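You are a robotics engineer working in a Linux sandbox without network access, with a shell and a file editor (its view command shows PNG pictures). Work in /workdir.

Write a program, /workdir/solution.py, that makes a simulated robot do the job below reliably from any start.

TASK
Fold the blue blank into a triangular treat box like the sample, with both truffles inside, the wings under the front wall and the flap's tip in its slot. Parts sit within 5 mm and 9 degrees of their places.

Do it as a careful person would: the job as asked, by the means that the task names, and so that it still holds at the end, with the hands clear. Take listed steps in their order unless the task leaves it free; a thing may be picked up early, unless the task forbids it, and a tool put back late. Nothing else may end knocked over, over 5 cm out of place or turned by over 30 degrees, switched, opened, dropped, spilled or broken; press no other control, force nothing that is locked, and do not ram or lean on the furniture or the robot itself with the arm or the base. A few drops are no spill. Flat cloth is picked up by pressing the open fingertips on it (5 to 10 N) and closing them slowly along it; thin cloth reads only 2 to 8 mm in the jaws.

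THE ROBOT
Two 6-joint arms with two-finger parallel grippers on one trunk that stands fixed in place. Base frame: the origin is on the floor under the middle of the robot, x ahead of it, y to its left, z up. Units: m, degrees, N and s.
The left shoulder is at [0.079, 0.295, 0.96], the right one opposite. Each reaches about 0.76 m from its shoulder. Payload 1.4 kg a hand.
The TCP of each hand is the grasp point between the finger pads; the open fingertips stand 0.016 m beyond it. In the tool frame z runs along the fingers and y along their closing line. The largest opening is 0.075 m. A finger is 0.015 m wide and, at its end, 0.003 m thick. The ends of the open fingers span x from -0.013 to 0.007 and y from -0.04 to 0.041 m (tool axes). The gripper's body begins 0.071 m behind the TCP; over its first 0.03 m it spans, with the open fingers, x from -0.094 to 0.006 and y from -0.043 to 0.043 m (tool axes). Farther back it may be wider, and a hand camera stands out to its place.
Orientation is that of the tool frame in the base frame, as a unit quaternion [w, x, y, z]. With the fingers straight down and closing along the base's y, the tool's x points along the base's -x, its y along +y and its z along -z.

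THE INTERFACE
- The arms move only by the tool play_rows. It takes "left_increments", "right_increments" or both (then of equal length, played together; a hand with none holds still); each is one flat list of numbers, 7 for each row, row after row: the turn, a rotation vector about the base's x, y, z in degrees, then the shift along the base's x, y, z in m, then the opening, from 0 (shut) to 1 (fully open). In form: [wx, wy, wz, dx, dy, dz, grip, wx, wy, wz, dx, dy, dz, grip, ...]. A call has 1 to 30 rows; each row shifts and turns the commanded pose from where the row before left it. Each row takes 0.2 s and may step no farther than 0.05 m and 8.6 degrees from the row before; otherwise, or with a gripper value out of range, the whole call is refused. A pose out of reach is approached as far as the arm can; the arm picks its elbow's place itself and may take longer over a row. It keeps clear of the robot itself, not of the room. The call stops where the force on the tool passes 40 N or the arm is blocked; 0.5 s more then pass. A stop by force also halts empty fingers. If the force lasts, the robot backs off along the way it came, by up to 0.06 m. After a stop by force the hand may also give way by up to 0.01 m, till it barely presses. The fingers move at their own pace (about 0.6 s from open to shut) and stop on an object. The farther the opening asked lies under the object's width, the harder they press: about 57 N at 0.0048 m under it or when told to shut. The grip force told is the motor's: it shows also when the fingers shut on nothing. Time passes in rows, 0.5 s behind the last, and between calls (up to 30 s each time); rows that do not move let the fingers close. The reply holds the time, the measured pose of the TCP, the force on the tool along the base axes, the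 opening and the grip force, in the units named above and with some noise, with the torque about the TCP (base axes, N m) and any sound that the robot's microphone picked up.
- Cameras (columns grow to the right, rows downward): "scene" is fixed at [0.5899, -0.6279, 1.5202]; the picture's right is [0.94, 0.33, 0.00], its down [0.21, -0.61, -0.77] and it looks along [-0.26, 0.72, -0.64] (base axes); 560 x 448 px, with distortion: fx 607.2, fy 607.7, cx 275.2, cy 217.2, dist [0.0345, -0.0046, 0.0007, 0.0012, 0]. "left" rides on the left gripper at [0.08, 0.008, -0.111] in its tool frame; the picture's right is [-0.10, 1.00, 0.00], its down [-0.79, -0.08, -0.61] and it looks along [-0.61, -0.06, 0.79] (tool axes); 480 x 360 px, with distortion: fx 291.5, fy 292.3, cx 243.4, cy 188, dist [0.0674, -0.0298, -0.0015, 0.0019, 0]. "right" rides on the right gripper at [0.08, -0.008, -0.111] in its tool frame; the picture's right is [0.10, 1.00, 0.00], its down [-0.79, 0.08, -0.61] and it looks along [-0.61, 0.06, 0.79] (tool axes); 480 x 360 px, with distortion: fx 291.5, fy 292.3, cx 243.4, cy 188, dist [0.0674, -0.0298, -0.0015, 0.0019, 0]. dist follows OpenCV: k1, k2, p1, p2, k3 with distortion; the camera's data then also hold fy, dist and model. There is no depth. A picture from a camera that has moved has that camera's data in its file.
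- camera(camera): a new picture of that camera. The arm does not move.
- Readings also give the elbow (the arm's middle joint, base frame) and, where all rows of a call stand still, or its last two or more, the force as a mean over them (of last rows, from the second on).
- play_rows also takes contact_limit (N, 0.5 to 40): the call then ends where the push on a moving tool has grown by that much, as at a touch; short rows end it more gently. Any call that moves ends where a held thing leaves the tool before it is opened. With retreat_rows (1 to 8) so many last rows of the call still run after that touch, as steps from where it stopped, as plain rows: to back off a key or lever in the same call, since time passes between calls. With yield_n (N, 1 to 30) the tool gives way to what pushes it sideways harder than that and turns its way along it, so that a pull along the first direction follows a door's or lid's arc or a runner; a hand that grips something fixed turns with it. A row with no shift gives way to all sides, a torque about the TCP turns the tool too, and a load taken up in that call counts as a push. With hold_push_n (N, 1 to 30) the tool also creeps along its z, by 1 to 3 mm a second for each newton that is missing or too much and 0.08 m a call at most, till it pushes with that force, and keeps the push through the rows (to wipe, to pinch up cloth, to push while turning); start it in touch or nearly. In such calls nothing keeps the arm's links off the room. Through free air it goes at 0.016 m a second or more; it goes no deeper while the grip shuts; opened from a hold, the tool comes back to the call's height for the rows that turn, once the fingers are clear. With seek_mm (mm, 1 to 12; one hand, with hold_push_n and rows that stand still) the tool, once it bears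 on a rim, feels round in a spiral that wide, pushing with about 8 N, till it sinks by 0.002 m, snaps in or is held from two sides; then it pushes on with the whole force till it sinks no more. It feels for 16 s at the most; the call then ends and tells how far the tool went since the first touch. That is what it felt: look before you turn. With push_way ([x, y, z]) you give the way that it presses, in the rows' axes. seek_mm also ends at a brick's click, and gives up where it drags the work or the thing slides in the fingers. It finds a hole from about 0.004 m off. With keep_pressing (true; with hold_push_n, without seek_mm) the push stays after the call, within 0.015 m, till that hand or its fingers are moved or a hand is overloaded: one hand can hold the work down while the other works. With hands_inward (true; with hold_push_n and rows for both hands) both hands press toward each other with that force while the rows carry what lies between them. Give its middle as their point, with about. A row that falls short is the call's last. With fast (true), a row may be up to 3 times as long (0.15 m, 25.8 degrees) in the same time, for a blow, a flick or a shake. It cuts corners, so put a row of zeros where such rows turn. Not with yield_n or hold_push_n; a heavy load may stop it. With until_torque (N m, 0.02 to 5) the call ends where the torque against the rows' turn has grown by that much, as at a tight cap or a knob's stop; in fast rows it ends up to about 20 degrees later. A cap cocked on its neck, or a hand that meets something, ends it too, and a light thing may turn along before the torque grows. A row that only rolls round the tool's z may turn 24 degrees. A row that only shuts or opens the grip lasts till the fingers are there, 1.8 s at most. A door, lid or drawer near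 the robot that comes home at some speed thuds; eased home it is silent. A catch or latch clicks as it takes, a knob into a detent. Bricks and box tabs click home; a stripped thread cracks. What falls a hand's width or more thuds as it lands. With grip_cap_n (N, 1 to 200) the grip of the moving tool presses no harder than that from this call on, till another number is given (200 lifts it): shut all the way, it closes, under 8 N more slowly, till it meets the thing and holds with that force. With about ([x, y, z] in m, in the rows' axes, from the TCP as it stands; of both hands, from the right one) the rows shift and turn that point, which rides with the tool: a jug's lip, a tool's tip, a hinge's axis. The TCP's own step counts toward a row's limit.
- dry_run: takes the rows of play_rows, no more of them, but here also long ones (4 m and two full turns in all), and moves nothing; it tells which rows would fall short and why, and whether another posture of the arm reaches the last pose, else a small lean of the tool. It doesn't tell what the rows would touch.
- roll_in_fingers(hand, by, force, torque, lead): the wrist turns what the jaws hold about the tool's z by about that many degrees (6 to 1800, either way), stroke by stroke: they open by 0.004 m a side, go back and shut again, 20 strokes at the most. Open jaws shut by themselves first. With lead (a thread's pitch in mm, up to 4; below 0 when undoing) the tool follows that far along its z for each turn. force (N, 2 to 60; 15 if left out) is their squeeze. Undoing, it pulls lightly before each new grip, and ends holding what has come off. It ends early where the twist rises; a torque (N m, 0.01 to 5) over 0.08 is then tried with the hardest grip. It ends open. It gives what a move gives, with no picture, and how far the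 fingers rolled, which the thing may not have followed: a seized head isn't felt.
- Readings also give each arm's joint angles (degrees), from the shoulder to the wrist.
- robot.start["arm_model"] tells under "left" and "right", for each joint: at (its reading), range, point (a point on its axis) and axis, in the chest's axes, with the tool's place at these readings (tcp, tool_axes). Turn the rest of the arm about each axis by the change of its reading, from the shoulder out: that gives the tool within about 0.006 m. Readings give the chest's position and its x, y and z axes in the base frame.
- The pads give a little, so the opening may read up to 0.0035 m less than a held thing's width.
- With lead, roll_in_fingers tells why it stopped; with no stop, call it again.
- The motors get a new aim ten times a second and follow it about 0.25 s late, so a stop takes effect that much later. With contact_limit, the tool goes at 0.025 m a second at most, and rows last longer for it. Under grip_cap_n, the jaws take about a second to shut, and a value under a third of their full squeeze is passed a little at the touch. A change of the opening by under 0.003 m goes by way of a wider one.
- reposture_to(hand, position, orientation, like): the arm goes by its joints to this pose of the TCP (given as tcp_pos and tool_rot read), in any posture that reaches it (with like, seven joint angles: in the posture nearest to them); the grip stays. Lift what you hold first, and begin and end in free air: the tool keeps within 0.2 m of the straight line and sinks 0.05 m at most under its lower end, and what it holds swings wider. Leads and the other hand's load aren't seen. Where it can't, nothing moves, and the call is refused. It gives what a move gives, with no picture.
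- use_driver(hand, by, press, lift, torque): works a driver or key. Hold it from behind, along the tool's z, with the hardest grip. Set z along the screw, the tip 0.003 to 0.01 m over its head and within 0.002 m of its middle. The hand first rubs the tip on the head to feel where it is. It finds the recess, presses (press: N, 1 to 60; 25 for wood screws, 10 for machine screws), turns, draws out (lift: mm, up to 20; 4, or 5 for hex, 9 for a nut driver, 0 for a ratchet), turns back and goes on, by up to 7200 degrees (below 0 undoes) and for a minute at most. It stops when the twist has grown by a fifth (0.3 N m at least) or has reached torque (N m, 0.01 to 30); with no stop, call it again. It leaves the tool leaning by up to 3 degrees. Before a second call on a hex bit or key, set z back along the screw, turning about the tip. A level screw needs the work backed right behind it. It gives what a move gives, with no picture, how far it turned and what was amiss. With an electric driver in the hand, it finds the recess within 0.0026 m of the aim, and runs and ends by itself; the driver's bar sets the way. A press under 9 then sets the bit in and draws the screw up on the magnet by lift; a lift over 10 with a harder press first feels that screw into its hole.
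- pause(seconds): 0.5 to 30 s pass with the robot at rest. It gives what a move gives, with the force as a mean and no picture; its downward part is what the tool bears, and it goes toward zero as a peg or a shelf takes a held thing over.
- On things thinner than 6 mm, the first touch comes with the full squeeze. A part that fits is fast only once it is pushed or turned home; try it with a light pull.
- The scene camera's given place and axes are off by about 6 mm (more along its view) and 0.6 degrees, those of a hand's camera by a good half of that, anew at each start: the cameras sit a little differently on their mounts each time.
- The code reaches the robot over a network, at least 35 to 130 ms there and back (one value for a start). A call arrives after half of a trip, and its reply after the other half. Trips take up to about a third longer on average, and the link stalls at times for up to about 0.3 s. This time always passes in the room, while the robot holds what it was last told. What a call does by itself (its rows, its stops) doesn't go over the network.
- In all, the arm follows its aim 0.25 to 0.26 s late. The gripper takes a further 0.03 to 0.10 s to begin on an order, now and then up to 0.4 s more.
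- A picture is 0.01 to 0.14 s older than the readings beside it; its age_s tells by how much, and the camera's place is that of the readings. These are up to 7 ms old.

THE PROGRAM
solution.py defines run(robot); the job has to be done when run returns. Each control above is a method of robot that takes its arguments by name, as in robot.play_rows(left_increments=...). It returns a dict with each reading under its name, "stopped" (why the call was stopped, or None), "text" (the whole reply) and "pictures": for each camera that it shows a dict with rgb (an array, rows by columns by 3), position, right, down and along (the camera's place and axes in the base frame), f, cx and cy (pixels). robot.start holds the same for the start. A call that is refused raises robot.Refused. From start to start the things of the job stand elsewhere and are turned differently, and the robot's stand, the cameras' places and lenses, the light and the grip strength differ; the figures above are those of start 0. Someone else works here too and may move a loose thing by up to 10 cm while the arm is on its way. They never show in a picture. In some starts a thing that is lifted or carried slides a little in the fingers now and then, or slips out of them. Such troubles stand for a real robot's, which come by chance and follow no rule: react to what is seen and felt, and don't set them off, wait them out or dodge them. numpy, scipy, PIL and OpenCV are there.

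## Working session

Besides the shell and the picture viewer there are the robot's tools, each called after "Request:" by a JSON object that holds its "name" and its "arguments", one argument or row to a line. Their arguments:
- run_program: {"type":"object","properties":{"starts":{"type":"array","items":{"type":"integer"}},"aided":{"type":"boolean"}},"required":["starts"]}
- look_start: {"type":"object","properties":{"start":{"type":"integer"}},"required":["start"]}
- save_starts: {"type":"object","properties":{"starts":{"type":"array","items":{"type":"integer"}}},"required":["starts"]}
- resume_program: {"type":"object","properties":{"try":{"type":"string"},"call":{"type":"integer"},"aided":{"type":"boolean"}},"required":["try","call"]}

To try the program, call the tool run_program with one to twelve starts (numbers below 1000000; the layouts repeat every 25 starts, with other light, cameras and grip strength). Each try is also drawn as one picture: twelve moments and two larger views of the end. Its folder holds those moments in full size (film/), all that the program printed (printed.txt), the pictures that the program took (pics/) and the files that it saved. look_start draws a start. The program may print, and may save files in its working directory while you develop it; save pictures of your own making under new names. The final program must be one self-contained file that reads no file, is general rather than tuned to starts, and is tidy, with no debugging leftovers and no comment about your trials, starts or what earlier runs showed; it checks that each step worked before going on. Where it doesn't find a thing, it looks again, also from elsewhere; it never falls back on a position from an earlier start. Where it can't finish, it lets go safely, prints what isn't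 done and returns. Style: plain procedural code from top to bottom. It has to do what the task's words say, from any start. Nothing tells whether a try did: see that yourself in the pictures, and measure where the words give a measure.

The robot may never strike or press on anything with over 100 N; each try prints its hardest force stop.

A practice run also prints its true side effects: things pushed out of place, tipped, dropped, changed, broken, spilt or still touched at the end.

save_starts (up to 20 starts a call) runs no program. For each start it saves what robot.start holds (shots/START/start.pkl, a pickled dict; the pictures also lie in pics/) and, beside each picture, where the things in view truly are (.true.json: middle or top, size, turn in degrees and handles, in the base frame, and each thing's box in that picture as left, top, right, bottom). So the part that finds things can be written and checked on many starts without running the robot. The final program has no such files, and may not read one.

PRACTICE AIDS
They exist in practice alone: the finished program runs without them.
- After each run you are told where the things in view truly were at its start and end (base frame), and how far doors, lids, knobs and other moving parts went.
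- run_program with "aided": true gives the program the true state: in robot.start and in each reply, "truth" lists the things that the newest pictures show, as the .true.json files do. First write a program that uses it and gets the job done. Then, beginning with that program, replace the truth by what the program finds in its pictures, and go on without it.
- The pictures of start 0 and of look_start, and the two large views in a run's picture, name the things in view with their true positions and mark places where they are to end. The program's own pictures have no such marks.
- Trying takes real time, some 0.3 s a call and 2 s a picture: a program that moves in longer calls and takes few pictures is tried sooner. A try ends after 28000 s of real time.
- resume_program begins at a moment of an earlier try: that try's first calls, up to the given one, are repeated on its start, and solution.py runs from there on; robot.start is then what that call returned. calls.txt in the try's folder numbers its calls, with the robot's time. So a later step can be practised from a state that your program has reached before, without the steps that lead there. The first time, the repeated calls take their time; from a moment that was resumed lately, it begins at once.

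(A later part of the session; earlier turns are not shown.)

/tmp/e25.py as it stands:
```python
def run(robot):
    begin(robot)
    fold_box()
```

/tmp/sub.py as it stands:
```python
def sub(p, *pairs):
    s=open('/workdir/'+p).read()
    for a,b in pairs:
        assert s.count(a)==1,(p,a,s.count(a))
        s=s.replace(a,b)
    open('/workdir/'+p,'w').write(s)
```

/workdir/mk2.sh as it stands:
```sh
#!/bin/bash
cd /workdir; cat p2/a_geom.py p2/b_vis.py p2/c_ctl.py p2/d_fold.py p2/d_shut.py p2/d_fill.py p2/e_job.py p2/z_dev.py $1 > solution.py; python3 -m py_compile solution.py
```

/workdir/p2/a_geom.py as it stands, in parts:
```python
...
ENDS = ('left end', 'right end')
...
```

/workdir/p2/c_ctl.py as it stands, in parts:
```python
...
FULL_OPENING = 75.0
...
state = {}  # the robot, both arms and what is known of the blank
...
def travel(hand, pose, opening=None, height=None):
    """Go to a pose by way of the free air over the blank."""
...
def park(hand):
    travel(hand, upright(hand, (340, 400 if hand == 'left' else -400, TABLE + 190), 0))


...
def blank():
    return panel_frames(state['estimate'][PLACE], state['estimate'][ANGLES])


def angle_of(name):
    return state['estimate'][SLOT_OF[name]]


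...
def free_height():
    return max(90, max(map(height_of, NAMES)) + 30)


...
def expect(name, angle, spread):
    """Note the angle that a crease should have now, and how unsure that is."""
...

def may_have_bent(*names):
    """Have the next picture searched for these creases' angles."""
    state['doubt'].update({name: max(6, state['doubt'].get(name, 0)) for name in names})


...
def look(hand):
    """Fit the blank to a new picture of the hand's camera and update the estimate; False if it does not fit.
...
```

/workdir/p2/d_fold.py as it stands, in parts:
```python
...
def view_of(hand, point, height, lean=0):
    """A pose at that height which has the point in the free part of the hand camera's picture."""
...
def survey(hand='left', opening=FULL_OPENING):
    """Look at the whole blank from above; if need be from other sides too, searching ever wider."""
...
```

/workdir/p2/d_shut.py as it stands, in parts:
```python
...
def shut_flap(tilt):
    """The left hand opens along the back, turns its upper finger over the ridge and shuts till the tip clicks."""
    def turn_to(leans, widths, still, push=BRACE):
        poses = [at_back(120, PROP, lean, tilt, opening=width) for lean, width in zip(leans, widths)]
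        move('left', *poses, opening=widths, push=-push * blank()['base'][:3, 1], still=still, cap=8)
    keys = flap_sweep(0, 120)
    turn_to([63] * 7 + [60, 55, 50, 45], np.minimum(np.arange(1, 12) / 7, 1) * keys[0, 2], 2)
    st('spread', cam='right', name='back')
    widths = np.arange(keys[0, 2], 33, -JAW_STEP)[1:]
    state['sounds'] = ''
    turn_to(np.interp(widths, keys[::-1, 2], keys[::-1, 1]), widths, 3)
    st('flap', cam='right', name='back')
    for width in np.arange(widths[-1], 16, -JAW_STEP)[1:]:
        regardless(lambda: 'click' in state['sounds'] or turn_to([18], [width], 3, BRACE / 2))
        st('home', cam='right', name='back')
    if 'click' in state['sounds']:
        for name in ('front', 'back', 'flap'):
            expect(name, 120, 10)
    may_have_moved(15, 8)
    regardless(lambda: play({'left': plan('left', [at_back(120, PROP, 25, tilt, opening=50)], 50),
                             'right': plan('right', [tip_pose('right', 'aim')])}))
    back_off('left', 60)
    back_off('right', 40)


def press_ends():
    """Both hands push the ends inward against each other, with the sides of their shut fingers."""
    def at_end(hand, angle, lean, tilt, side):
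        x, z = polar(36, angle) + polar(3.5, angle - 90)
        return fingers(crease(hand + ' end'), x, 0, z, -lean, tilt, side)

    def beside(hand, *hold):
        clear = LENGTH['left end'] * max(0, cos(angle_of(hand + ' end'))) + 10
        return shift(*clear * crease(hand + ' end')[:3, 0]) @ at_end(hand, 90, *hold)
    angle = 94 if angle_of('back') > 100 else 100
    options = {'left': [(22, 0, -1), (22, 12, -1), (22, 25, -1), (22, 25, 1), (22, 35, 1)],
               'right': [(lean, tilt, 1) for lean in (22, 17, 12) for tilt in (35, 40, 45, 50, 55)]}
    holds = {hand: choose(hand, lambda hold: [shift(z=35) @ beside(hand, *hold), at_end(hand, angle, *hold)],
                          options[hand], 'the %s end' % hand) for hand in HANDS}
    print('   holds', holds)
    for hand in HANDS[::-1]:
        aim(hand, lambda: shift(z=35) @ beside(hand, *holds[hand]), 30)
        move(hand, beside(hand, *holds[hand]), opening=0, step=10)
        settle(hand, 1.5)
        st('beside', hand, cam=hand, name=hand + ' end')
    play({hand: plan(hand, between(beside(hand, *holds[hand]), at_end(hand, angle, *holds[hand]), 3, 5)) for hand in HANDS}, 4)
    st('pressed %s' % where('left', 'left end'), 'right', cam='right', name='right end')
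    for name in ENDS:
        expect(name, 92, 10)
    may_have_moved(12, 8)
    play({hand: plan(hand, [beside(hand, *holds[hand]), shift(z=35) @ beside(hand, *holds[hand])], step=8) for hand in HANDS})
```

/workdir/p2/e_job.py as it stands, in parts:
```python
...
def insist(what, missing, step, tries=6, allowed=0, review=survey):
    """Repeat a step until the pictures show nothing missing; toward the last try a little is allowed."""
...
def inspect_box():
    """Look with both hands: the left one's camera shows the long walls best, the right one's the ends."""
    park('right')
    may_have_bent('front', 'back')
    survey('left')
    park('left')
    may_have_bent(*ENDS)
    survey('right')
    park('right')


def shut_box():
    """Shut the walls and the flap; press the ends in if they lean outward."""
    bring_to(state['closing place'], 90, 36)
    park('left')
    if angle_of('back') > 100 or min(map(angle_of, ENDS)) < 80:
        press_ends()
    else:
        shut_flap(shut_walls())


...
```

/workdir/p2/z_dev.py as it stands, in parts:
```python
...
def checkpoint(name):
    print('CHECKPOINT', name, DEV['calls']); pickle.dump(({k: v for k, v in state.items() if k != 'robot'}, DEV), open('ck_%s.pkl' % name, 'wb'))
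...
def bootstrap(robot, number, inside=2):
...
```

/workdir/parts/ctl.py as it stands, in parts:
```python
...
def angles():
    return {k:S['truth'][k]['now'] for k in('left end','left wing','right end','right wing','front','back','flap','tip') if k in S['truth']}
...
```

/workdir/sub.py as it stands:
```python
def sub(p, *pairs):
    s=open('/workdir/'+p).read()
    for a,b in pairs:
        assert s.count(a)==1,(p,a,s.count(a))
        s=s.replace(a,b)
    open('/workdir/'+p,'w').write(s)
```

```bash
cd /workdir; cat > s1.py <<'E'
from sub import sub
sub('p2/c_ctl.py',
('''def may_have_bent(*names):
    """Have the next picture searched for these creases' angles."""
    state['doubt'].update({name: max(6, state['doubt'].get(name, 0)) for name in names})''',
'''def may_have_bent(*names, by=6):
    """Have the next picture searched for these creases' angles."""
    state['doubt'].update({name: max(by, state['doubt'].get(name, 0)) for name in names})


def is_latched():
    """Only the tip in its slot keeps the back this far over."""
    return angle_of('back') > 105'''))
sub('p2/d_shut.py',
("""        for name in ('front', 'back', 'flap'):
            expect(name, 120, 10)
""","""        for name, spread in (('front', 3), ('back', 10), ('flap', 3)):
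            expect(name, 120, spread)
"""),
("    angle = 94 if angle_of('back') > 100 else 100","    angle = 94 if is_latched() else 100"))
sub('p2/e_job.py',
("""    may_have_bent('front', 'back')
    survey('left')
    park('left')
    may_have_bent(*ENDS)
    survey('right')
    park('right')
""","""    if not is_latched():
        may_have_bent('front', 'back')
    survey('left')
    park('left')
    for name in ('front', 'flap') if is_latched() else ():
        expect(name, 120, 3)
    may_have_bent(*ENDS, by=20 if is_latched() else 6)
    travel('right', view_of('right', blank()['base'][:3, 3], free_height()), FULL_OPENING)
    look('right')
    park('right')
"""),
("    if angle_of('back') > 100 or min","    if is_latched() or min"))
E
python3 s1.py; cat > e40.py <<'E'
def set_up(robot): bootstrap(robot, 102); state['to do'] = ''
def fold_box():
    checkpoint('boot')
    inspect_box()
    insist('shutting the box', lambda: max(105 - angle_of('back'), 85 - min(map(angle_of, ENDS))), shut_box, 8, 4, inspect_box)
E
./mk2.sh e40.py
```

```text
(no output)
```

Request:
{"name": "resume_program", "arguments": {
  "try": "runs/086_start102",
  "call": 554,
  "aided": true
}}

```text
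start 102: the program ran to its end; ended at 1128 s after 58 calls; force stops 0; side effects: none; picture: runs/091_start102/film.png
truly, at the start (base frame, m): blue box blank middle [0.497, 0.161, 0.751], turned -24.0 degrees; gold truffle middle [0.423, -0.058, 0.764], turned -75.0 degrees; gold truffle middle [0.436, -0.099, 0.764], turned -81.0 degrees; ruler middle [0.42, -0.48, 0.751], turned -10.0 degrees; blue box blank left wing middle [0.411, 0.171, 0.751], turned to 0.0 degrees (shut 90.0, open 0.0); blue box blank left end middle [0.434, 0.189, 0.751], turned to 0.0 degrees (shut 90.0, open 0.0); blue box blank front middle [0.469, 0.098, 0.751], turned to 0.0 degrees (shut 120.0, open 0.0); blue box blank back middle [0.526, 0.226, 0.751], turned to 0.0 degrees (shut 120.0, open 0.0); blue box blank right end middle [0.56, 0.133, 0.751], turned to 0.0 degrees (shut 90.0, open 0.0); truffle dish middle [0.432, -0.071, 0.754], turned -81.0 degrees; blue box blank right wing middle [0.562, 0.103, 0.751], turned to 0.0 degrees (shut 90.0, open 0.0); blue box blank flap middle [0.548, 0.274, 0.751], turned to 0.0 degrees (shut 120.0, open 0.0); kitchen scale tare button middle [0.604, -0.515, 0.769], slid to -0.0 (shut 0.0, open 0.002); blue box blank tip middle [0.561, 0.303, 0.751], turned to 0.0 degrees (shut 90.0, open 0.0); base of the mint box middle [0.673, 0.193, 0.774], turned to -0.0 degrees (shut 0.0, open 19.0)
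truly, at the end (base frame, m): blue box blank middle [0.473, 0.166, 0.751], turned -31.0 degrees; ruler middle [0.42, -0.48, 0.751], turned -10.0 degrees; finished sample box middle [0.509, 0.51, 0.782], turned -70.0 degrees; blue box blank left end middle [0.428, 0.193, 0.77], turned to 84.7 degrees (shut 90.0, open 0.0); blue box blank left wing middle [0.428, 0.173, 0.779], turned to 91.0 degrees (shut 90.0, open 0.0); blue box blank back middle [0.481, 0.18, 0.782], turned to 121.4 degrees (shut 120.0, open 0.0); blue box blank flap middle [0.467, 0.157, 0.798], turned to 119.6 degrees (shut 120.0, open 0.0); blue box blank front middle [0.463, 0.15, 0.78], turned to 119.0 degrees (shut 120.0, open 0.0); long blue card offcut middle [0.611, 0.471, 0.75], its own corners [[0.585, 0.523, 0.75], [0.61, 0.433, 0.75], [0.636, 0.456, 0.75], [0.636, 0.456, 0.75]], 100% lying open; kitchen scale tare button middle [0.604, -0.515, 0.769], slid to -0.0 (shut 0.0, open 0.002); blue box blank right wing middle [0.498, 0.13, 0.778], turned to 89.1 degrees (shut 90.0, open 0.0); blue box blank right end middle [0.516, 0.14, 0.77], turned to 88.4 degrees (shut 90.0, open 0.0); kitchen scale middle [0.69, -0.46, 0.759], turned -90.0 degrees; truffle dish middle [0.431, -0.071, 0.754], turned -81.0 degrees; floral paper triangle middle [0.708, 0.441, 0.75], its own corners [[0.671, 0.455, 0.75], [0.709, 0.401, 0.75], [0.709, 0.401, 0.75], [0.745, 0.467, 0.75]], 100% lying open; back base flap of the blue box middle [0.699, 0.294, 0.754], turned to -0.1 degrees (shut 90.0, open 0.0)
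truly, parts that move: blue box blank left wing turns from 90 (shut) to 0 (open) degrees: 0 at the start, 0 to 95.8 on the way, 91 at the end; blue box blank left end turns from 90 (shut) to 0 (open) degrees: 0 at the start, 0 to 84.7 on the way, 84.7 at the end; blue box blank front turns from 120 (shut) to 0 (open) degrees: 0 at the start, 0 to 119 on the way, 119 at the end; blue box blank back turns from 120 (shut) to 0 (open) degrees: 0 at the start, 0 to 121.4 on the way, 121.4 at the end; blue box blank right end turns from 90 (shut) to 0 (open) degrees: 0 at the start, 0 to 88.4 on the way, 88.4 at the end; blue box blank right wing turns from 90 (shut) to 0 (open) degrees: 0 at the start, 0 to 96.2 on the way, 89.1 at the end; blue box blank flap turns from 120 (shut) to 0 (open) degrees: 0 at the start, 0 to 119.7 on the way, 119.6 at the end; kitchen scale tare button slides from 0 (shut) to 2 (open) mm: -0 at the start, -0 to -0 on the way, -0 at the end
The box is shut with both truffles inside.
```

```bash
cd /workdir; cat runs/091_start102/log.txt | cut -c1-220; ls runs/091_start102/pics | tail -12
```

```text
Ll 15 True 70/70 b37.1  j [-1.   2.6 -3.4] [472 164 -32] T 473 166 -31 front=119 back=121 flap=120 Rend=72 Lend=74 Rwing=96 Lwing=96 
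Ll 17 True 21/21 b3.1  j [0.5 0.9 0.7] [470 164 -31] T 473 166 -31  
Ll 19 True 61/62 b3.2  j [ 2.  -2.8  2.5] [467 164 -31] T 473 166 -31  
Lr 22 True 41/41 b35.4  j [-6.4  0.5  3.9] [468 165 -31] T 473 166 -31  
Lr 24 True 36/36 b4.0  j [-2.7  3.5 -5.5] [469 164 -30] T 473 166 -31  
Lr 26 True 31/34 b2.8  j [-0.5 -0.  -0.3] [469 166 -30] T 473 166 -31  
CHECKPOINT boot 27
Ll 30 True 68/68 b1.9  j [-0.8  1.1 -0.4] [469 166 -30] T 473 166 -31  
Lr 33 True 36/36 b1.6  j [-1.7 -0.1  0.1] [469 166 -30] T 473 166 -31  
   holds {'left': (22, 0, -1), 'right': (22, 50, 1)}
Lr 37 True 19/19 b3.1  j [-1.8 -0.2  0.5] [469 166 -30] T 473 166 -31  
  beside 41 w 0.0 f 21.4 F [ 0.8  1.3 -0.8] tip [31.5 -0.1 34.9] T 473 166 -31 tip=97
Ll 43 True 53/54 b2.4  j [-0.9  0.9 -1.3] [469 166 -29] T 473 166 -31  
  beside 46 w 0.0 f 40.5 F [-0.1  1.4 -2.4] tip [29.  -0.9 36.8] T 473 166 -31 
  pressed [ 6.6  3.1 31.2] 48 w 0.0 f 20.6 F [10.7  4.5 -3.1] tip [ 0.3 -2.1 24. ] T 473 166 -31 Rend=88 Lend=85 Rwing=89 Lwing=91
Ll 52 True 59/60 b2.0  j [ 2.  -0.4 -0.4] [468 166 -30] T 473 166 -31  ERR Rend+5
Lr 55 True 8/9 b4.5 x2 j [ 0.9  0.9 -0.2] [467 166 -30] T 473 166 -31  ERR Rend+5
The box is shut with both truffles inside.
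653_right.json
653_right.png
655_left.json
655_left.png
658_left.json
658_left.png
660_right.json
660_right.png
664_left.json
664_left.png
667_right.json
667_right.png
```

Request:
{"name": "resume_program", "arguments": {
  "try": "runs/086_start102",
  "call": 459,
  "aided": true
}}

```text
start 102: the program ran to its end; ended at 1006 s after 104 calls; force stops 0; side effects: none; picture: runs/092_start102/film.png
truly, at the start (base frame, m): blue box blank middle [0.497, 0.161, 0.751], turned -24.0 degrees; gold truffle middle [0.423, -0.058, 0.764], turned -75.0 degrees; gold truffle middle [0.436, -0.099, 0.764], turned -81.0 degrees; ruler middle [0.42, -0.48, 0.751], turned -10.0 degrees; blue box blank left wing middle [0.411, 0.171, 0.751], turned to 0.0 degrees (shut 90.0, open 0.0); blue box blank left end middle [0.434, 0.189, 0.751], turned to 0.0 degrees (shut 90.0, open 0.0); blue box blank front middle [0.469, 0.098, 0.751], turned to 0.0 degrees (shut 120.0, open 0.0); blue box blank back middle [0.526, 0.226, 0.751], turned to 0.0 degrees (shut 120.0, open 0.0); blue box blank right end middle [0.56, 0.133, 0.751], turned to 0.0 degrees (shut 90.0, open 0.0); truffle dish middle [0.432, -0.071, 0.754], turned -81.0 degrees; blue box blank right wing middle [0.562, 0.103, 0.751], turned to 0.0 degrees (shut 90.0, open 0.0); blue box blank flap middle [0.548, 0.274, 0.751], turned to 0.0 degrees (shut 120.0, open 0.0); kitchen scale tare button middle [0.604, -0.515, 0.769], slid to -0.0 (shut 0.0, open 0.002); blue box blank tip middle [0.561, 0.303, 0.751], turned to 0.0 degrees (shut 90.0, open 0.0); base of the mint box middle [0.673, 0.193, 0.774], turned to -0.0 degrees (shut 0.0, open 19.0)
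truly, at the end (base frame, m): blue box blank middle [0.469, 0.152, 0.751], turned -37.0 degrees; ruler middle [0.42, -0.48, 0.751], turned -10.0 degrees; finished sample box middle [0.509, 0.51, 0.782], turned -70.0 degrees; blue box blank left end middle [0.43, 0.181, 0.77], turned to 92.8 degrees (shut 90.0, open 0.0); blue box blank back middle [0.479, 0.165, 0.782], turned to 120.6 degrees (shut 120.0, open 0.0); blue box blank flap middle [0.463, 0.144, 0.798], turned to 119.7 degrees (shut 120.0, open 0.0); blue box blank front middle [0.458, 0.137, 0.78], turned to 119.4 degrees (shut 120.0, open 0.0); long blue card offcut middle [0.611, 0.471, 0.75], its own corners [[0.585, 0.523, 0.75], [0.61, 0.433, 0.75], [0.636, 0.456, 0.75], [0.636, 0.456, 0.75]], 100% lying open; kitchen scale tare button middle [0.604, -0.515, 0.769], slid to -0.0 (shut 0.0, open 0.002); blue box blank right end middle [0.509, 0.123, 0.77], turned to 92.7 degrees (shut 90.0, open 0.0); truffle dish middle [0.431, -0.071, 0.754], turned -81.0 degrees; kitchen scale middle [0.69, -0.46, 0.759], turned -90.0 degrees; floral paper triangle middle [0.708, 0.441, 0.75], its own corners [[0.671, 0.455, 0.75], [0.709, 0.401, 0.75], [0.709, 0.401, 0.75], [0.745, 0.467, 0.75]], 100% lying open; back base flap of the blue box middle [0.699, 0.294, 0.754], turned to -0.1 degrees (shut 90.0, open 0.0); taped front base flap of the blue box middle [0.699, 0.261, 0.77], turned to 0.1 degrees (shut 90.0, open 0.0); left base tab of the blue box middle [0.725, 0.3, 0.767], turned to 90.2 degrees (shut 90.0, open 0.0)
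truly, parts that move: blue box blank left wing turns from 90 (shut) to 0 (open) degrees: 0 at the start, -6.9 to 158.1 on the way, 87.2 at the end; blue box blank left end turns from 90 (shut) to 0 (open) degrees: 0 at the start, 0 to 167 on the way, 92.8 at the end; blue box blank front turns from 120 (shut) to 0 (open) degrees: 0 at the start, -0.1 to 120.4 on the way, 119.4 at the end; blue box blank back turns from 120 (shut) to 0 (open) degrees: 0 at the start, 0 to 120.6 on the way, 120.6 at the end; blue box blank right end turns from 90 (shut) to 0 (open) degrees: 0 at the start, 0 to 167 on the way, 92.7 at the end; blue box blank right wing turns from 90 (shut) to 0 (open) degrees: 0 at the start, -6.7 to 121.5 on the way, 87.2 at the end; blue box blank flap turns from 120 (shut) to 0 (open) degrees: 0 at the start, -6 to 119.7 on the way, 119.7 at the end; kitchen scale tare button slides from 0 (shut) to 2 (open) mm: -0 at the start, -0 to -0 on the way, -0 at the end
The box is shut with both truffles inside.
```

```bash
cd /workdir; cat runs/092_start102/log.txt | cut -c1-220
```

```text
Ll 15 True 183/183 b38.9  j [-0.9  0.6 -1.5] [457 150 -36] T 461 150 -35 front=31 back=54 tip=97 Rend=92 Lend=76 Rwing=64 Lwing=85 
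Ll 17 True 163/166 b2.4  j [-1.3  1.1 -1.4] [458 149 -35] T 461 150 -35  
Ll 19 True 137/142 b2.9  j [ 3.6 -1.7  1.7] [455 150 -35] T 461 150 -35  
Lr 22 True 146/153 b38.1  j [-9.6  2.5  2.1] [458 155 -34] T 461 150 -35  
Lr 24 True 177/180 b3.0  j [-0.8  0.2 -3.2] [459 156 -34] T 461 150 -35  
Lr 26 True 138/149 b2.5  j [-1.  -1.   0.4] [459 157 -34] T 461 150 -35  
CHECKPOINT boot 27
Ll 30 True 181/181 b1.5  j [-1.2  1.2 -0.2] [459 157 -34] T 461 150 -35  
Lr 33 True 171/175 b1.4  j [-1.   0.7 -0.4] [459 157 -34] T 461 150 -35  
   holds {'left': (22, 0, -1), 'right': (22, 45, 1)}
Lr 37 True 86/89 b2.0  j [-1.5  0.3  0.3] [459 157 -34] T 461 150 -35  
  beside 42 w 0.0 f 0.0 F [ 1.4  1.2 -1.5] tip [13.6 -0.4 35.3] T 461 150 -35 
Ll 44 True 102/106 b1.6  j [-0.7  0.7 -0.2] [459 157 -34] T 461 150 -35  
  beside 46 w 0.0 f 41.1 F [1.2 0.8 1.8] tip [27.3  1.3 35.8] T 461 150 -35 
  pressed [-0.3  0.9 36.5] 48 w 0.0 f 0.1 F [ 9.9  5.5 -2.5] tip [-0.7 -2.  25.6] T 461 150 -36 Rend=94 Lend=94
Ll 52 True 196/196 b1.8  j [ 1.  -0.8 -0.2] [459 158 -34] T 461 150 -36 Rend=93 
Lr 55 True 164/166 b3.6  j [-0.2  0.9 -0.5] [459 157 -34] T 461 150 -36  
Lr 59 True 140/148 b2.0  j [1.4 0.2 0.4] [459 158 -34] T 461 150 -36  
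Ll 62 True 89/89 b1.9  j [-0.5  0.4  0.5] [459 157 -34] T 461 150 -36  
  before 70 w 0.0 f 44.9 F [-2.2  0.2 -1.8] tip [85.5 -0.6 75.9] T 461 150 -36 
  pushed L [10.  -2.4 96.1] [ 8.9  0.  96.2] R [56.8 -0.  13.6] 72 w 74.9 f 0.1 F [-4.2 -4.5  1.4] tip [60.7  1.3  9.2] T 463 151 -36 front=32 back=86 flap=1
  pushed L [-0.1  0.4 65.9] [-3.6  0.  69.9] R [47.1 -0.  24. ] 74 w 74.9 f 0.1 F [-1.6 -2.9 -2.8] tip [46.4  1.9 24. ] T 466 155 -35 t1 front=46 back=98
  pushed L [-8.3 -1.2 51.5] [-7.7  0.  44.4] R [24.1 -0.  32.9] 76 w 74.9 f 0.0 F [-5.1 -4.4  2. ] tip [20.8  3.9 36.1] T 477 165 -36 front=57 back=121
  pushed L [-12.3  -3.4  49.7] [-11.1   0.   34.3] R [-0.6 -0.  32.6] 78 w 74.9 f 0.1 F [-6.4 -6.5  0.5] tip [-8.1  2.8 37.5] T 476 163 -36 front=84 Rwing=70
  pushed L [-25.6  -2.   46.9] [-17.4   0.   31.6] R [-12.2  -0.   27. ] 80 w 74.9 f 0.1 F [-6.3 -7.   0.6] tip [-18.9   3.5  31.6] T 467 152 -36 front=117 Rwing=86 Lwing=86
  spread 82 w 58.2 f 0.5 F [ 7.8  2.8 -1.3] tip [-41.1  -1.4  59.6] T 465 149 -36 front=120 flap=24 Rwing=89 Lwing=88
  flap 84 w 33.3 f 0.1 F [7.1 2.5 3.4] tip [-41.3  -3.1  51.8] T 465 148 -36 flap=72
  home 86 w 30.1 f 0.2 F [6.  2.2 2.3] tip [-32.3  -5.3  48.3] T 470 152 -37 front=118 flap=92 Rwing=87 Lwing=87
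  home 88 w 26.2 f 1.5 F [-6.1  2.4  3.6] tip [-31.9  -4.9  46.6] T 470 151 -37 flap=102
   !! 89 heard: click
  home 90 w 23.0 f 1.5 F [-3.6  0.   3.3] tip [-28.6  -3.8  44.8] T 470 152 -37 front=119 flap=120
  home 91 w 23.0 f 1.5 F [-3.6  0.   3.3] tip [-28.6  -3.8  44.8] T 470 152 -37 
  home 92 w 23.0 f 1.5 F [-3.6  0.   3.3] tip [-28.6  -3.8  44.8] T 470 152 -37 
Ll 98 True 55/57 b1.7  j [-4.6 -6.2 -1.8] [465 160 -34] T 469 152 -37  ERR back+7 Rwing-21
Lr 101 True 0/0 b4.1  j [-3.8 -1.  -0.3] [468 159 -35] T 469 152 -37  ERR back+7 Rwing-21
The box is shut with both truffles inside.
```

```bash
cd /workdir; cp -r p2 p2_bak15; ./mk2.sh e25.py; cat e25.py
```

```text
(no output)
```

Request:
{"name": "run_program", "arguments": {
  "starts": [110,111,112,113,114,115,127,132],
  "aided": true
}}

```text
start 110: the program ran to its end; ended at 812 s after 517 calls; force stops 0; side effects: none; picture: runs/093_start110/film.png
truly, at the start (base frame, m): blue box blank middle [0.473, 0.157, 0.751], turned 18.0 degrees; gold truffle middle [0.514, -0.052, 0.764], turned -90.0 degrees; gold truffle middle [0.505, -0.096, 0.764], turned 93.0 degrees; blue box blank left end middle [0.407, 0.136, 0.751], turned to 0.0 degrees (shut 90.0, open 0.0); blue box blank back middle [0.451, 0.225, 0.751], turned to 0.0 degrees (shut 120.0, open 0.0); blue box blank flap middle [0.434, 0.275, 0.751], turned to 0.0 degrees (shut 120.0, open 0.0); blue box blank left wing middle [0.403, 0.106, 0.751], turned to 0.0 degrees (shut 90.0, open 0.0); blue box blank tip middle [0.424, 0.305, 0.751], turned to 0.0 degrees (shut 90.0, open 0.0); blue box blank front middle [0.495, 0.091, 0.751], turned to 0.0 degrees (shut 120.0, open 0.0); blue box blank right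 end middle [0.539, 0.179, 0.751], turned to 0.0 degrees (shut 90.0, open 0.0); blue box blank right wing middle [0.559, 0.158, 0.751], turned to 0.0 degrees (shut 90.0, open 0.0); ruler middle [0.47, -0.48, 0.751], turned -10.0 degrees; truffle dish middle [0.513, -0.081, 0.754], turned -90.0 degrees; finished sample box middle [0.57, 0.494, 0.782], turned -118.0 degrees; base of the mint box middle [0.723, 0.193, 0.774], turned to -0.0 degrees (shut 0.0, open 19.0); right side of the mint box middle [0.727, 0.158, 0.766], turned to 0.0 degrees (shut 0.0, open 19.0)
truly, at the end (base frame, m): blue box blank middle [0.451, 0.16, 0.751], turned -24.0 degrees; ruler middle [0.47, -0.48, 0.751], turned -10.0 degrees; blue box blank left end middle [0.406, 0.18, 0.77], turned to 91.8 degrees (shut 90.0, open 0.0); finished sample box middle [0.57, 0.494, 0.782], turned -118.0 degrees; blue box blank back middle [0.458, 0.175, 0.782], turned to 120.2 degrees (shut 120.0, open 0.0); blue box blank flap middle [0.447, 0.151, 0.798], turned to 120.8 degrees (shut 120.0, open 0.0); blue box blank front middle [0.444, 0.143, 0.78], turned to 120.4 degrees (shut 120.0, open 0.0); blue box blank right end middle [0.496, 0.14, 0.77], turned to 92.3 degrees (shut 90.0, open 0.0); kitchen scale tare button middle [0.654, -0.515, 0.769], slid to -0.0 (shut 0.0, open 0.002); truffle dish middle [0.513, -0.081, 0.754], turned -90.0 degrees; kitchen scale middle [0.74, -0.46, 0.759], turned -90.0 degrees
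truly, parts that move: blue box blank left end turns from 90 (shut) to 0 (open) degrees: 0 at the start, 0 to 166.4 on the way, 91.8 at the end; blue box blank back turns from 120 (shut) to 0 (open) degrees: 0 at the start, 0 to 120.6 on the way, 120.2 at the end; blue box blank flap turns from 120 (shut) to 0 (open) degrees: 0 at the start, -10.4 to 120.8 on the way, 120.8 at the end; blue box blank left wing turns from 90 (shut) to 0 (open) degrees: 0 at the start, -4.6 to 148.8 on the way, 88.9 at the end; blue box blank tip turns from 90 (shut) to 0 (open) degrees: 0 at the start, 0 to 172 on the way, 96.9 at the end; blue box blank front turns from 120 (shut) to 0 (open) degrees: 0 at the start, 0 to 120.4 on the way, 120.4 at the end; blue box blank right end turns from 90 (shut) to 0 (open) degrees: 0 at the start, 0 to 167.5 on the way, 92.3 at the end; blue box blank right wing turns from 90 (shut) to 0 (open) degrees: 0 at the start, -9.4 to 155.5 on the way, 88.6 at the end
The box is shut with both truffles inside.

start 111: the program ran to its end; ended at 939 s after 572 calls; force stops 0; side effects: none; picture: runs/093_start111/film.png
truly, at the start (base frame, m): blue box blank middle [0.51, 0.149, 0.751], turned 18.0 degrees; gold truffle middle [0.486, -0.022, 0.764], turned -22.0 degrees; gold truffle middle [0.437, -0.085, 0.764], turned -115.0 degrees; ruler middle [0.47, -0.48, 0.751], turned -10.0 degrees; blue box blank left end middle [0.444, 0.128, 0.751], turned to 0.0 degrees (shut 90.0, open 0.0); blue box blank left wing middle [0.439, 0.099, 0.751], turned to 0.0 degrees (shut 90.0, open 0.0); blue box blank flap middle [0.472, 0.267, 0.751], turned to 0.0 degrees (shut 120.0, open 0.0); blue box blank back middle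 [0.488, 0.217, 0.751], turned to 0.0 degrees (shut 120.0, open 0.0); blue box blank tip middle [0.462, 0.297, 0.751], turned to 0.0 degrees (shut 90.0, open 0.0); blue box blank front middle [0.531, 0.083, 0.751], turned to 0.0 degrees (shut 120.0, open 0.0); truffle dish middle [0.449, -0.059, 0.754], turned -115.0 degrees; blue box blank right end middle [0.576, 0.171, 0.751], turned to 0.0 degrees (shut 90.0, open 0.0); blue box blank right wing middle [0.596, 0.149, 0.751], turned to 0.0 degrees (shut 90.0, open 0.0); finished sample box middle [0.523, 0.483, 0.782], turned -105.0 degrees
truly, at the end (base frame, m): blue box blank middle [0.482, 0.157, 0.751], turned -19.0 degrees; ruler middle [0.47, -0.48, 0.751], turned -10.0 degrees; finished sample box middle [0.523, 0.483, 0.782], turned -105.0 degrees; blue box blank left end middle [0.436, 0.173, 0.77], turned to 94.3 degrees (shut 90.0, open 0.0); blue box blank back middle [0.488, 0.172, 0.782], turned to 120.5 degrees (shut 120.0, open 0.0); blue box blank flap middle [0.479, 0.147, 0.798], turned to 120.8 degrees (shut 120.0, open 0.0); blue box blank front middle [0.477, 0.14, 0.78], turned to 120.4 degrees (shut 120.0, open 0.0); kitchen scale tare button middle [0.654, -0.515, 0.769], slid to -0.0 (shut 0.0, open 0.002); blue box blank right end middle [0.53, 0.141, 0.77], turned to 90.1 degrees (shut 90.0, open 0.0); blue card snippet middle [0.686, -0.266, 0.75], turned -125.0 degrees; truffle dish middle [0.449, -0.059, 0.754], turned -114.0 degrees; blue card snippet middle [0.684, -0.22, 0.75], turned -70.0 degrees; kitchen scale middle [0.74, -0.46, 0.759], turned -90.0 degrees
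truly, parts that move: blue box blank left end turns from 90 (shut) to 0 (open) degrees: 0 at the start, 0 to 166.3 on the way, 94.3 at the end; blue box blank left wing turns from 90 (shut) to 0 (open) degrees: 0 at the start, -3.8 to 154.3 on the way, 87.6 at the end; blue box blank flap turns from 120 (shut) to 0 (open) degrees: 0 at the start, -5.7 to 120.9 on the way, 120.8 at the end; blue box blank back turns from 120 (shut) to 0 (open) degrees: 0 at the start, 0 to 120.6 on the way, 120.5 at the end; blue box blank tip turns from 90 (shut) to 0 (open) degrees: 0 at the start, 0 to 172 on the way, 97.4 at the end; blue box blank front turns from 120 (shut) to 0 (open) degrees: 0 at the start, 0 to 120.5 on the way, 120.4 at the end; blue box blank right end turns from 90 (shut) to 0 (open) degrees: 0 at the start, 0 to 166.4 on the way, 90.1 at the end; blue box blank right wing turns from 90 (shut) to 0 (open) degrees: 0 at the start, -4.5 to 155.5 on the way, 89.8 at the end
The box is shut with both truffles inside.

start 112: the program ran to its end; ended at 986 s after 617 calls; force stops 0; side effects: none; picture: runs/093_start112/film.png
truly, at the start (base frame, m): blue box blank middle [0.557, 0.214, 0.751], turned 14.0 degrees; gold truffle middle [0.557, -0.045, 0.764], turned -100.0 degrees; gold truffle middle [0.53, -0.094, 0.764], turned -56.0 degrees; blue box blank left end middle [0.49, 0.198, 0.751], turned to 0.0 degrees (shut 90.0, open 0.0); blue box blank left wing middle [0.483, 0.169, 0.751], turned to 0.0 degrees (shut 90.0, open 0.0); blue box blank back middle [0.54, 0.283, 0.751], turned to 0.0 degrees (shut 120.0, open 0.0); blue box blank flap middle [0.528, 0.335, 0.751], turned to 0.0 degrees (shut 120.0, open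 0.0); blue box blank tip middle [0.52, 0.365, 0.751], turned to 0.0 degrees (shut 90.0, open 0.0); ruler middle [0.52, -0.48, 0.751], turned -10.0 degrees; blue box blank front middle [0.573, 0.147, 0.751], turned to 0.0 degrees (shut 120.0, open 0.0); blue box blank right end middle [0.624, 0.231, 0.751], turned to 0.0 degrees (shut 90.0, open 0.0); blue box blank right wing middle [0.643, 0.208, 0.751], turned to 0.0 degrees (shut 90.0, open 0.0); truffle dish middle [0.552, -0.074, 0.754], turned -100.0 degrees; finished sample box middle [0.6, 0.492, 0.782], turned -80.0 degrees
truly, at the end (base frame, m): blue box blank middle [0.474, 0.198, 0.751], turned -29.0 degrees; ruler middle [0.52, -0.48, 0.751], turned -10.0 degrees; blue box blank left end middle [0.432, 0.221, 0.77], turned to 93.4 degrees (shut 90.0, open 0.0); blue box blank back middle [0.482, 0.212, 0.782], turned to 120.5 degrees (shut 120.0, open 0.0); blue box blank flap middle [0.47, 0.189, 0.798], turned to 120.6 degrees (shut 120.0, open 0.0); blue box blank front middle [0.466, 0.182, 0.78], turned to 120.1 degrees (shut 120.0, open 0.0); finished sample box middle [0.6, 0.492, 0.782], turned -80.0 degrees; blue box blank right end middle [0.518, 0.174, 0.77], turned to 92.0 degrees (shut 90.0, open 0.0); kitchen scale tare button middle [0.704, -0.515, 0.769], slid to -0.0 (shut 0.0, open 0.002); truffle dish middle [0.551, -0.074, 0.754], turned -100.0 degrees
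truly, parts that move: blue box blank left end turns from 90 (shut) to 0 (open) degrees: 0 at the start, 0 to 167.1 on the way, 93.4 at the end; blue box blank left wing turns from 90 (shut) to 0 (open) degrees: 0 at the start, -7.2 to 154.4 on the way, 87.4 at the end; blue box blank back turns from 120 (shut) to 0 (open) degrees: 0 at the start, 0 to 120.6 on the way, 120.5 at the end; blue box blank flap turns from 120 (shut) to 0 (open) degrees: 0 at the start, 0 to 120.6 on the way, 120.6 at the end; blue box blank tip turns from 90 (shut) to 0 (open) degrees: 0 at the start, 0 to 172 on the way, 97.3 at the end; blue box blank front turns from 120 (shut) to 0 (open) degrees: 0 at the start, 0 to 120.4 on the way, 120.1 at the end; blue box blank right end turns from 90 (shut) to 0 (open) degrees: 0 at the start, 0 to 166.1 on the way, 92 at the end; blue box blank right wing turns from 90 (shut) to 0 (open) degrees: 0 at the start, -3 to 154.4 on the way, 88.2 at the end
The box is shut with both truffles inside.

start 113: the program ran to its end; ended at 1215 s after 682 calls; force stops 0; side effects: none; picture: runs/093_start113/film.png
truly, at the start (base frame, m): blue box blank middle [0.461, 0.222, 0.751], turned 30.0 degrees; gold truffle middle [0.485, 0.013, 0.764], turned -92.0 degrees; gold truffle middle [0.483, -0.045, 0.764], turned -92.0 degrees; ruler middle [0.47, -0.43, 0.751], turned -10.0 degrees; blue box blank left wing middle [0.402, 0.159, 0.751], turned to 0.0 degrees (shut 90.0, open 0.0); blue box blank left end middle [0.401, 0.188, 0.751], turned to 0.0 degrees (shut 90.0, open 0.0); blue box blank back middle [0.426, 0.284, 0.751], turned to 0.0 degrees (shut 120.0, open 0.0); blue box blank flap middle [0.4, 0.33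, 0.751], turned to 0.0 degrees (shut 120.0, open 0.0); blue box blank front middle [0.495, 0.162, 0.751], turned to 0.0 degrees (shut 120.0, open 0.0); blue box blank tip middle [0.384, 0.357, 0.751], turned to 0.0 degrees (shut 90.0, open 0.0); blue box blank right end middle [0.521, 0.257, 0.751], turned to 0.0 degrees (shut 90.0, open 0.0); truffle dish middle [0.484, -0.016, 0.754], turned -92.0 degrees; blue box blank right wing middle [0.546, 0.24, 0.751], turned to 0.0 degrees (shut 90.0, open 0.0)
truly, at the end (base frame, m): blue box blank middle [0.443, 0.194, 0.751], turned -29.0 degrees; ruler middle [0.47, -0.43, 0.751], turned -10.0 degrees; blue box blank left end middle [0.401, 0.217, 0.77], turned to 94.0 degrees (shut 90.0, open 0.0); blue box blank back middle [0.451, 0.208, 0.782], turned to 120.6 degrees (shut 120.0, open 0.0); blue box blank flap middle [0.439, 0.185, 0.798], turned to 120.3 degrees (shut 120.0, open 0.0); finished sample box middle [0.53, 0.526, 0.782], turned -83.0 degrees; blue box blank front middle [0.435, 0.178, 0.78], turned to 119.7 degrees (shut 120.0, open 0.0); blue box blank right wing middle [0.475, 0.158, 0.779], turned to 94.2 degrees (shut 90.0, open 0.0); blue box blank right end middle [0.491, 0.168, 0.77], turned to 78.1 degrees (shut 90.0, open 0.0); kitchen scale tare button middle [0.654, -0.465, 0.769], slid to -0.0 (shut 0.0, open 0.002); kitchen scale middle [0.74, -0.41, 0.759], turned -90.0 degrees; blue card snippet middle [0.686, -0.216, 0.75], turned -125.0 degrees
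truly, parts that move: blue box blank left wing turns from 90 (shut) to 0 (open) degrees: 0 at the start, -6.5 to 158.7 on the way, 86.7 at the end; blue box blank left end turns from 90 (shut) to 0 (open) degrees: 0 at the start, 0 to 166.9 on the way, 94 at the end; blue box blank back turns from 120 (shut) to 0 (open) degrees: 0 at the start, 0 to 120.6 on the way, 120.6 at the end; blue box blank flap turns from 120 (shut) to 0 (open) degrees: 0 at the start, -21.8 to 120.3 on the way, 120.3 at the end; blue box blank front turns from 120 (shut) to 0 (open) degrees: 0 at the start, 0 to 120.4 on the way, 119.7 at the end; blue box blank tip turns from 90 (shut) to 0 (open) degrees: 0 at the start, 0 to 172 on the way, 97.5 at the end; blue box blank right end turns from 90 (shut) to 0 (open) degrees: 0 at the start, 0 to 167 on the way, 78.1 at the end; blue box blank right wing turns from 90 (shut) to 0 (open) degrees: 0 at the start, -7.2 to 104.6 on the way, 94.2 at the end
The box is not shut, and 2 of 2 truffles are inside. Stopped while shutting the box: it did not work in 8 tries.

start 114: the program ran to its end; ended at 802 s after 518 calls; force stops 0; side effects: none; picture: runs/093_start114/film.png
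truly, at the start (base frame, m): blue box blank middle [0.488, 0.209, 0.751], turned 36.0 degrees; gold truffle middle [0.467, 0.011, 0.764], turned -106.0 degrees; gold truffle middle [0.451, -0.045, 0.764], turned -106.0 degrees; ruler middle [0.42, -0.43, 0.751], turned -10.0 degrees; finished sample box middle [0.443, 0.552, 0.782], turned -94.0 degrees; blue box blank tip middle [0.397, 0.334, 0.751], turned to 0.0 degrees (shut 90.0, open 0.0); blue box blank flap middle [0.415, 0.309, 0.751], turned to 0.0 degrees (shut 120.0, open 0.0); kitchen scale tare button middle [0.604, -0.465, 0.769], slid to -0.0 (shut 0.0, open 0.002); blue box blank back middle [0.446, 0.266, 0.751], turned to 0.0 degrees (shut 120.0, open 0.0); kitchen scale middle [0.69, -0.41, 0.759], turned -90.0 degrees
truly, at the end (base frame, m): blue box blank middle [0.454, 0.181, 0.751], turned -19.0 degrees; ruler middle [0.42, -0.43, 0.751], turned -10.0 degrees; finished sample box middle [0.443, 0.552, 0.782], turned -94.0 degrees; blue box blank left end middle [0.408, 0.198, 0.77], turned to 92.4 degrees (shut 90.0, open 0.0); blue box blank back middle [0.46, 0.197, 0.782], turned to 120.6 degrees (shut 120.0, open 0.0); blue box blank flap middle [0.451, 0.171, 0.798], turned to 117.7 degrees (shut 120.0, open 0.0); blue box blank front middle [0.448, 0.164, 0.78], turned to 120.0 degrees (shut 120.0, open 0.0); kitchen scale tare button middle [0.604, -0.465, 0.769], slid to -0.0 (shut 0.0, open 0.002); blue box blank right end middle [0.501, 0.165, 0.77], turned to 91.8 degrees (shut 90.0, open 0.0); kitchen scale middle [0.69, -0.41, 0.759], turned -90.0 degrees; base of the mint box middle [0.673, 0.243, 0.774], turned to -0.0 degrees (shut 0.0, open 19.0); taped front base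 flap of the blue box middle [0.699, 0.311, 0.77], turned to 0.1 degrees (shut 90.0, open 0.0); back base flap of the blue box middle [0.699, 0.344, 0.754], turned to -0.1 degrees (shut 90.0, open 0.0); left base tab of the blue box middle [0.725, 0.35, 0.767], turned to 90.2 degrees (shut 90.0, open 0.0); front of the mint box middle [0.696, 0.221, 0.78], turned to -0.0 degrees (shut 0.0, open 19.0); left side of the blue box middle [0.748, 0.362, 0.774], turned to 1.6 degrees (shut -95.0, open 0.0)
truly, parts that move: blue box blank tip turns from 90 (shut) to 0 (open) degrees: 0 at the start, 0 to 172 on the way, 97 at the end; blue box blank flap turns from 120 (shut) to 0 (open) degrees: 0 at the start, -3 to 117.7 on the way, 117.7 at the end; kitchen scale tare button slides from 0 (shut) to 2 (open) mm: -0 at the start, -0 to -0 on the way, -0 at the end; blue box blank back turns from 120 (shut) to 0 (open) degrees: 0 at the start, 0 to 120.6 on the way, 120.6 at the end; strip of glue dots on the roll turns from 45 (shut) to -60 (open) degrees: -0 at the start, -0 to -0 on the way, -0 at the end; blue box blank right end turns from 90 (shut) to 0 (open) degrees: 0 at the start, 0 to 167.4 on the way, 91.8 at the end; blue box blank right wing turns from 90 (shut) to 0 (open) degrees: 0 at the start, -8.3 to 156.8 on the way, 88 at the end; blue box blank left end turns from 90 (shut) to 0 (open) degrees: 0 at the start, 0 to 166.8 on the way, 92.4 at the end
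The box is shut with both truffles inside.

start 115: the program ran to its end; ended at 793 s after 508 calls; force stops 1, the hardest at 40 N; side effects: none; picture: runs/093_start115/film.png
truly, at the start (base frame, m): blue box blank middle [0.554, 0.16, 0.751], turned 37.0 degrees; gold truffle middle [0.533, -0.103, 0.764], turned -104.0 degrees; gold truffle middle [0.52, -0.16, 0.764], turned -104.0 degrees; ruler middle [0.52, -0.53, 0.751], turned -10.0 degrees; blue box blank tip middle [0.459, 0.284, 0.751], turned to 0.0 degrees (shut 90.0, open 0.0); blue box blank flap middle [0.478, 0.259, 0.751], turned to 0.0 degrees (shut 120.0, open 0.0); finished sample box middle [0.586, 0.443, 0.782], turned -67.0 degrees; blue box blank back middle [0.51, 0.217, 0.751], turned to 0.0 degrees (shut 120.0, open 0.0)
truly, at the end (base frame, m): blue box blank middle [0.515, 0.159, 0.751], turned -25.0 degrees; finished sample box middle [0.586, 0.443, 0.782], turned -67.0 degrees; ruler middle [0.52, -0.53, 0.751], turned -10.0 degrees; blue box blank left end middle [0.471, 0.18, 0.77], turned to 93.5 degrees (shut 90.0, open 0.0); blue box blank back middle [0.522, 0.174, 0.782], turned to 120.6 degrees (shut 120.0, open 0.0); blue box blank flap middle [0.511, 0.149, 0.798], turned to 118.0 degrees (shut 120.0, open 0.0); blue box blank front middle [0.507, 0.142, 0.78], turned to 119.3 degrees (shut 120.0, open 0.0); blue box blank right end middle [0.56, 0.138, 0.77], turned to 90.0 degrees (shut 90.0, open 0.0); truffle dish middle [0.526, -0.131, 0.754], turned -104.0 degrees; long blue card offcut middle [0.711, 0.421, 0.75], its own corners [[0.685, 0.473, 0.75], [0.71, 0.382, 0.75], [0.736, 0.406, 0.75], [0.736, 0.406, 0.75]], 100%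 lying open; kitchen scale tare button middle [0.704, -0.565, 0.769], slid to -0.0 (shut 0.0, open 0.002)
truly, parts that move: blue box blank tip turns from 90 (shut) to 0 (open) degrees: 0 at the start, 0 to 172 on the way, 96.6 at the end; blue box blank flap turns from 120 (shut) to 0 (open) degrees: 0 at the start, -4.3 to 118 on the way, 118 at the end; blue box blank back turns from 120 (shut) to 0 (open) degrees: 0 at the start, 0 to 120.6 on the way, 120.6 at the end; strip of glue dots on the roll turns from 45 (shut) to -60 (open) degrees: -0 at the start, -0 to -0 on the way, -0 at the end; kitchen scale tare button slides from 0 (shut) to 2 (open) mm: -0 at the start, -0 to -0 on the way, -0 at the end; blue box blank right end turns from 90 (shut) to 0 (open) degrees: 0 at the start, 0 to 165.9 on the way, 90 at the end; blue box blank left end turns from 90 (shut) to 0 (open) degrees: 0 at the start, 0 to 166.2 on the way, 93.5 at the end; blue box blank right wing turns from 90 (shut) to 0 (open) degrees: 0 at the start, -2.7 to 148.8 on the way, 88.6 at the end
The box is shut with both truffles inside.

start 127: the program ran to its end; ended at 848 s after 534 calls; force stops 0; side effects: none; picture: runs/093_start127/film.png
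truly, at the start (base frame, m): blue box blank middle [0.497, 0.161, 0.751], turned -24.0 degrees; gold truffle middle [0.423, -0.058, 0.764], turned -75.0 degrees; gold truffle middle [0.436, -0.099, 0.764], turned -81.0 degrees; ruler middle [0.42, -0.48, 0.751], turned -10.0 degrees; blue box blank left wing middle [0.411, 0.17, 0.751], turned to 0.0 degrees (shut 90.0, open 0.0); blue box blank left end middle [0.434, 0.189, 0.751], turned to 0.0 degrees (shut 90.0, open 0.0); blue box blank front middle [0.469, 0.098, 0.751], turned to 0.0 degrees (shut 120.0, open 0.0); blue box blank back middle [0.526, 0.226, 0.751], turned to 0.0 degrees (shut 120.0, open 0.0); blue box blank right end middle [0.561, 0.133, 0.751], turned to 0.0 degrees (shut 90.0, open 0.0); blue box blank flap middle [0.548, 0.274, 0.751], turned to 0.0 degrees (shut 120.0, open 0.0); kitchen scale tare button middle [0.604, -0.515, 0.769], slid to -0.0 (shut 0.0, open 0.002); truffle dish middle [0.431, -0.071, 0.754], turned -81.0 degrees; blue box blank right wing middle [0.562, 0.103, 0.751], turned to 0.0 degrees (shut 90.0, open 0.0); blue box blank tip middle [0.561, 0.303, 0.751], turned to 0.0 degrees (shut 90.0, open 0.0)
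truly, at the end (base frame, m): blue box blank middle [0.47, 0.147, 0.751], turned -19.0 degrees; ruler middle [0.42, -0.48, 0.751], turned -10.0 degrees; finished sample box middle [0.509, 0.51, 0.782], turned -70.0 degrees; blue box blank left end middle [0.424, 0.163, 0.77], turned to 92.6 degrees (shut 90.0, open 0.0); blue box blank back middle [0.476, 0.162, 0.782], turned to 120.5 degrees (shut 120.0, open 0.0); blue box blank flap middle [0.467, 0.137, 0.798], turned to 117.6 degrees (shut 120.0, open 0.0); blue box blank front middle [0.464, 0.129, 0.78], turned to 119.3 degrees (shut 120.0, open 0.0); kitchen scale tare button middle [0.604, -0.515, 0.769], slid to -0.0 (shut 0.0, open 0.002); blue box blank right end middle [0.517, 0.131, 0.77], turned to 91.4 degrees (shut 90.0, open 0.0); kitchen scale middle [0.69, -0.46, 0.759], turned -90.0 degrees; truffle dish middle [0.431, -0.071, 0.754], turned -81.0 degrees; back base flap of the blue box middle [0.699, 0.294, 0.754], turned to -0.1 degrees (shut 90.0, open 0.0); taped front base flap of the blue box middle [0.699, 0.261, 0.77], turned to 0.1 degrees (shut 90.0, open 0.0); base of the mint box middle [0.673, 0.193, 0.774], turned to -0.0 degrees (shut 0.0, open 19.0); left base tab of the blue box middle [0.725, 0.3, 0.767], turned to 90.2 degrees (shut 90.0, open 0.0); right base tab of the blue box middle [0.725, 0.254, 0.774], turned to 90.0 degrees (shut 90.0, open 0.0)
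truly, parts that move: blue box blank left wing turns from 90 (shut) to 0 (open) degrees: 0 at the start, -7.3 to 155.3 on the way, 87.3 at the end; blue box blank left end turns from 90 (shut) to 0 (open) degrees: 0 at the start, 0 to 167.1 on the way, 92.6 at the end; blue box blank front turns from 120 (shut) to 0 (open) degrees: 0 at the start, -0.1 to 120.4 on the way, 119.3 at the end; blue box blank back turns from 120 (shut) to 0 (open) degrees: 0 at the start, 0 to 120.6 on the way, 120.5 at the end; blue box blank right end turns from 90 (shut) to 0 (open) degrees: 0 at the start, 0 to 167.6 on the way, 91.4 at the end; blue box blank flap turns from 120 (shut) to 0 (open) degrees: 0 at the start, -9.6 to 117.6 on the way, 117.6 at the end; kitchen scale tare button slides from 0 (shut) to 2 (open) mm: -0 at the start, -0 to -0 on the way, -0 at the end; blue box blank right wing turns from 90 (shut) to 0 (open) degrees: 0 at the start, -9.7 to 155.6 on the way, 87.9 at the end
The box is shut with both truffles inside.

start 132: the program ran to its end; ended at 754 s after 463 calls; force stops 0; side effects: none; picture: runs/093_start132/film.png
truly, at the start (base frame, m): blue box blank middle [0.49, 0.087, 0.751], turned 3.0 degrees; gold truffle middle [0.416, -0.135, 0.764], turned 67.0 degrees; gold truffle middle [0.408, -0.181, 0.764], turned -84.0 degrees; truffle dish middle [0.405, -0.152, 0.754], turned -84.0 degrees; finished sample box middle [0.511, 0.417, 0.782], turned -90.0 degrees; blue box blank left wing middle [0.409, 0.057, 0.751], turned to 0.0 degrees (shut 90.0, open 0.0); blue box blank front middle [0.494, 0.018, 0.751], turned to 0.0 degrees (shut 120.0, open 0.0); blue box blank left end middle [0.421, 0.084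, 0.751], turned to 0.0 degrees (shut 90.0, open 0.0); blue box blank tip middle [0.483, 0.243, 0.751], turned to 0.0 degrees (shut 90.0, open 0.0); blue box blank flap middle [0.485, 0.211, 0.751], turned to 0.0 degrees (shut 120.0, open 0.0); blue box blank right wing middle [0.574, 0.065, 0.751], turned to 0.0 degrees (shut 90.0, open 0.0); long blue card offcut middle [0.611, 0.371, 0.75], its own corners [[0.585, 0.423, 0.75], [0.61, 0.332, 0.75], [0.636, 0.356, 0.75], [0.636, 0.356, 0.75]], 100% lying open; blue box blank right end middle [0.56, 0.091, 0.751], turned to 0.0 degrees (shut 90.0, open 0.0); blue box blank back middle [0.487, 0.158, 0.751], turned to 0.0 degrees (shut 120.0, open 0.0); strip of glue dots on the roll middle [0.702, -0.34, 0.763], turned to -0.0 degrees (shut 45.0, open -60.0); roll of mini glue dots middle [0.729, -0.3, 0.762], turned -90.0 degrees
truly, at the end (base frame, m): blue box blank middle [0.462, 0.09, 0.751], turned -33.0 degrees; ruler middle [0.42, -0.58, 0.751], turned -10.0 degrees; truffle dish middle [0.405, -0.152, 0.754], turned -84.0 degrees; blue box blank left end middle [0.42, 0.117, 0.77], turned to 91.7 degrees (shut 90.0, open 0.0); blue box blank back middle [0.471, 0.103, 0.782], turned to 120.6 degrees (shut 120.0, open 0.0); blue box blank flap middle [0.456, 0.081, 0.799], turned to 117.2 degrees (shut 120.0, open 0.0); kitchen scale tare button middle [0.604, -0.615, 0.769], slid to -0.0 (shut 0.0, open 0.002); blue box blank front middle [0.451, 0.074, 0.78], turned to 119.3 degrees (shut 120.0, open 0.0); strip of glue dots on the roll middle [0.702, -0.34, 0.763], turned to -0.0 degrees (shut 45.0, open -60.0); blue box blank right end middle [0.503, 0.063, 0.77], turned to 91.9 degrees (shut 90.0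, open 0.0); kitchen scale middle [0.69, -0.56, 0.759], turned -90.0 degrees; roll of mini glue dots middle [0.729, -0.3, 0.762], turned -90.0 degrees
truly, parts that move: blue box blank left wing turns from 90 (shut) to 0 (open) degrees: 0 at the start, -6 to 154.6 on the way, 87.7 at the end; blue box blank front turns from 120 (shut) to 0 (open) degrees: 0 at the start, 0 to 120.4 on the way, 119.3 at the end; blue box blank left end turns from 90 (shut) to 0 (open) degrees: 0 at the start, 0 to 166.9 on the way, 91.7 at the end; blue box blank tip turns from 90 (shut) to 0 (open) degrees: 0 at the start, 0 to 172 on the way, 94.4 at the end; blue box blank flap turns from 120 (shut) to 0 (open) degrees: 0 at the start, -3.6 to 117.2 on the way, 117.2 at the end; blue box blank right wing turns from 90 (shut) to 0 (open) degrees: 0 at the start, -5.7 to 157 on the way, 87.6 at the end; blue box blank right end turns from 90 (shut) to 0 (open) degrees: 0 at the start, 0 to 166.8 on the way, 91.9 at the end; blue box blank back turns from 120 (shut) to 0 (open) degrees: 0 at the start, 0 to 120.6 on the way, 120.6 at the end
The box is shut with both truffles inside.
```

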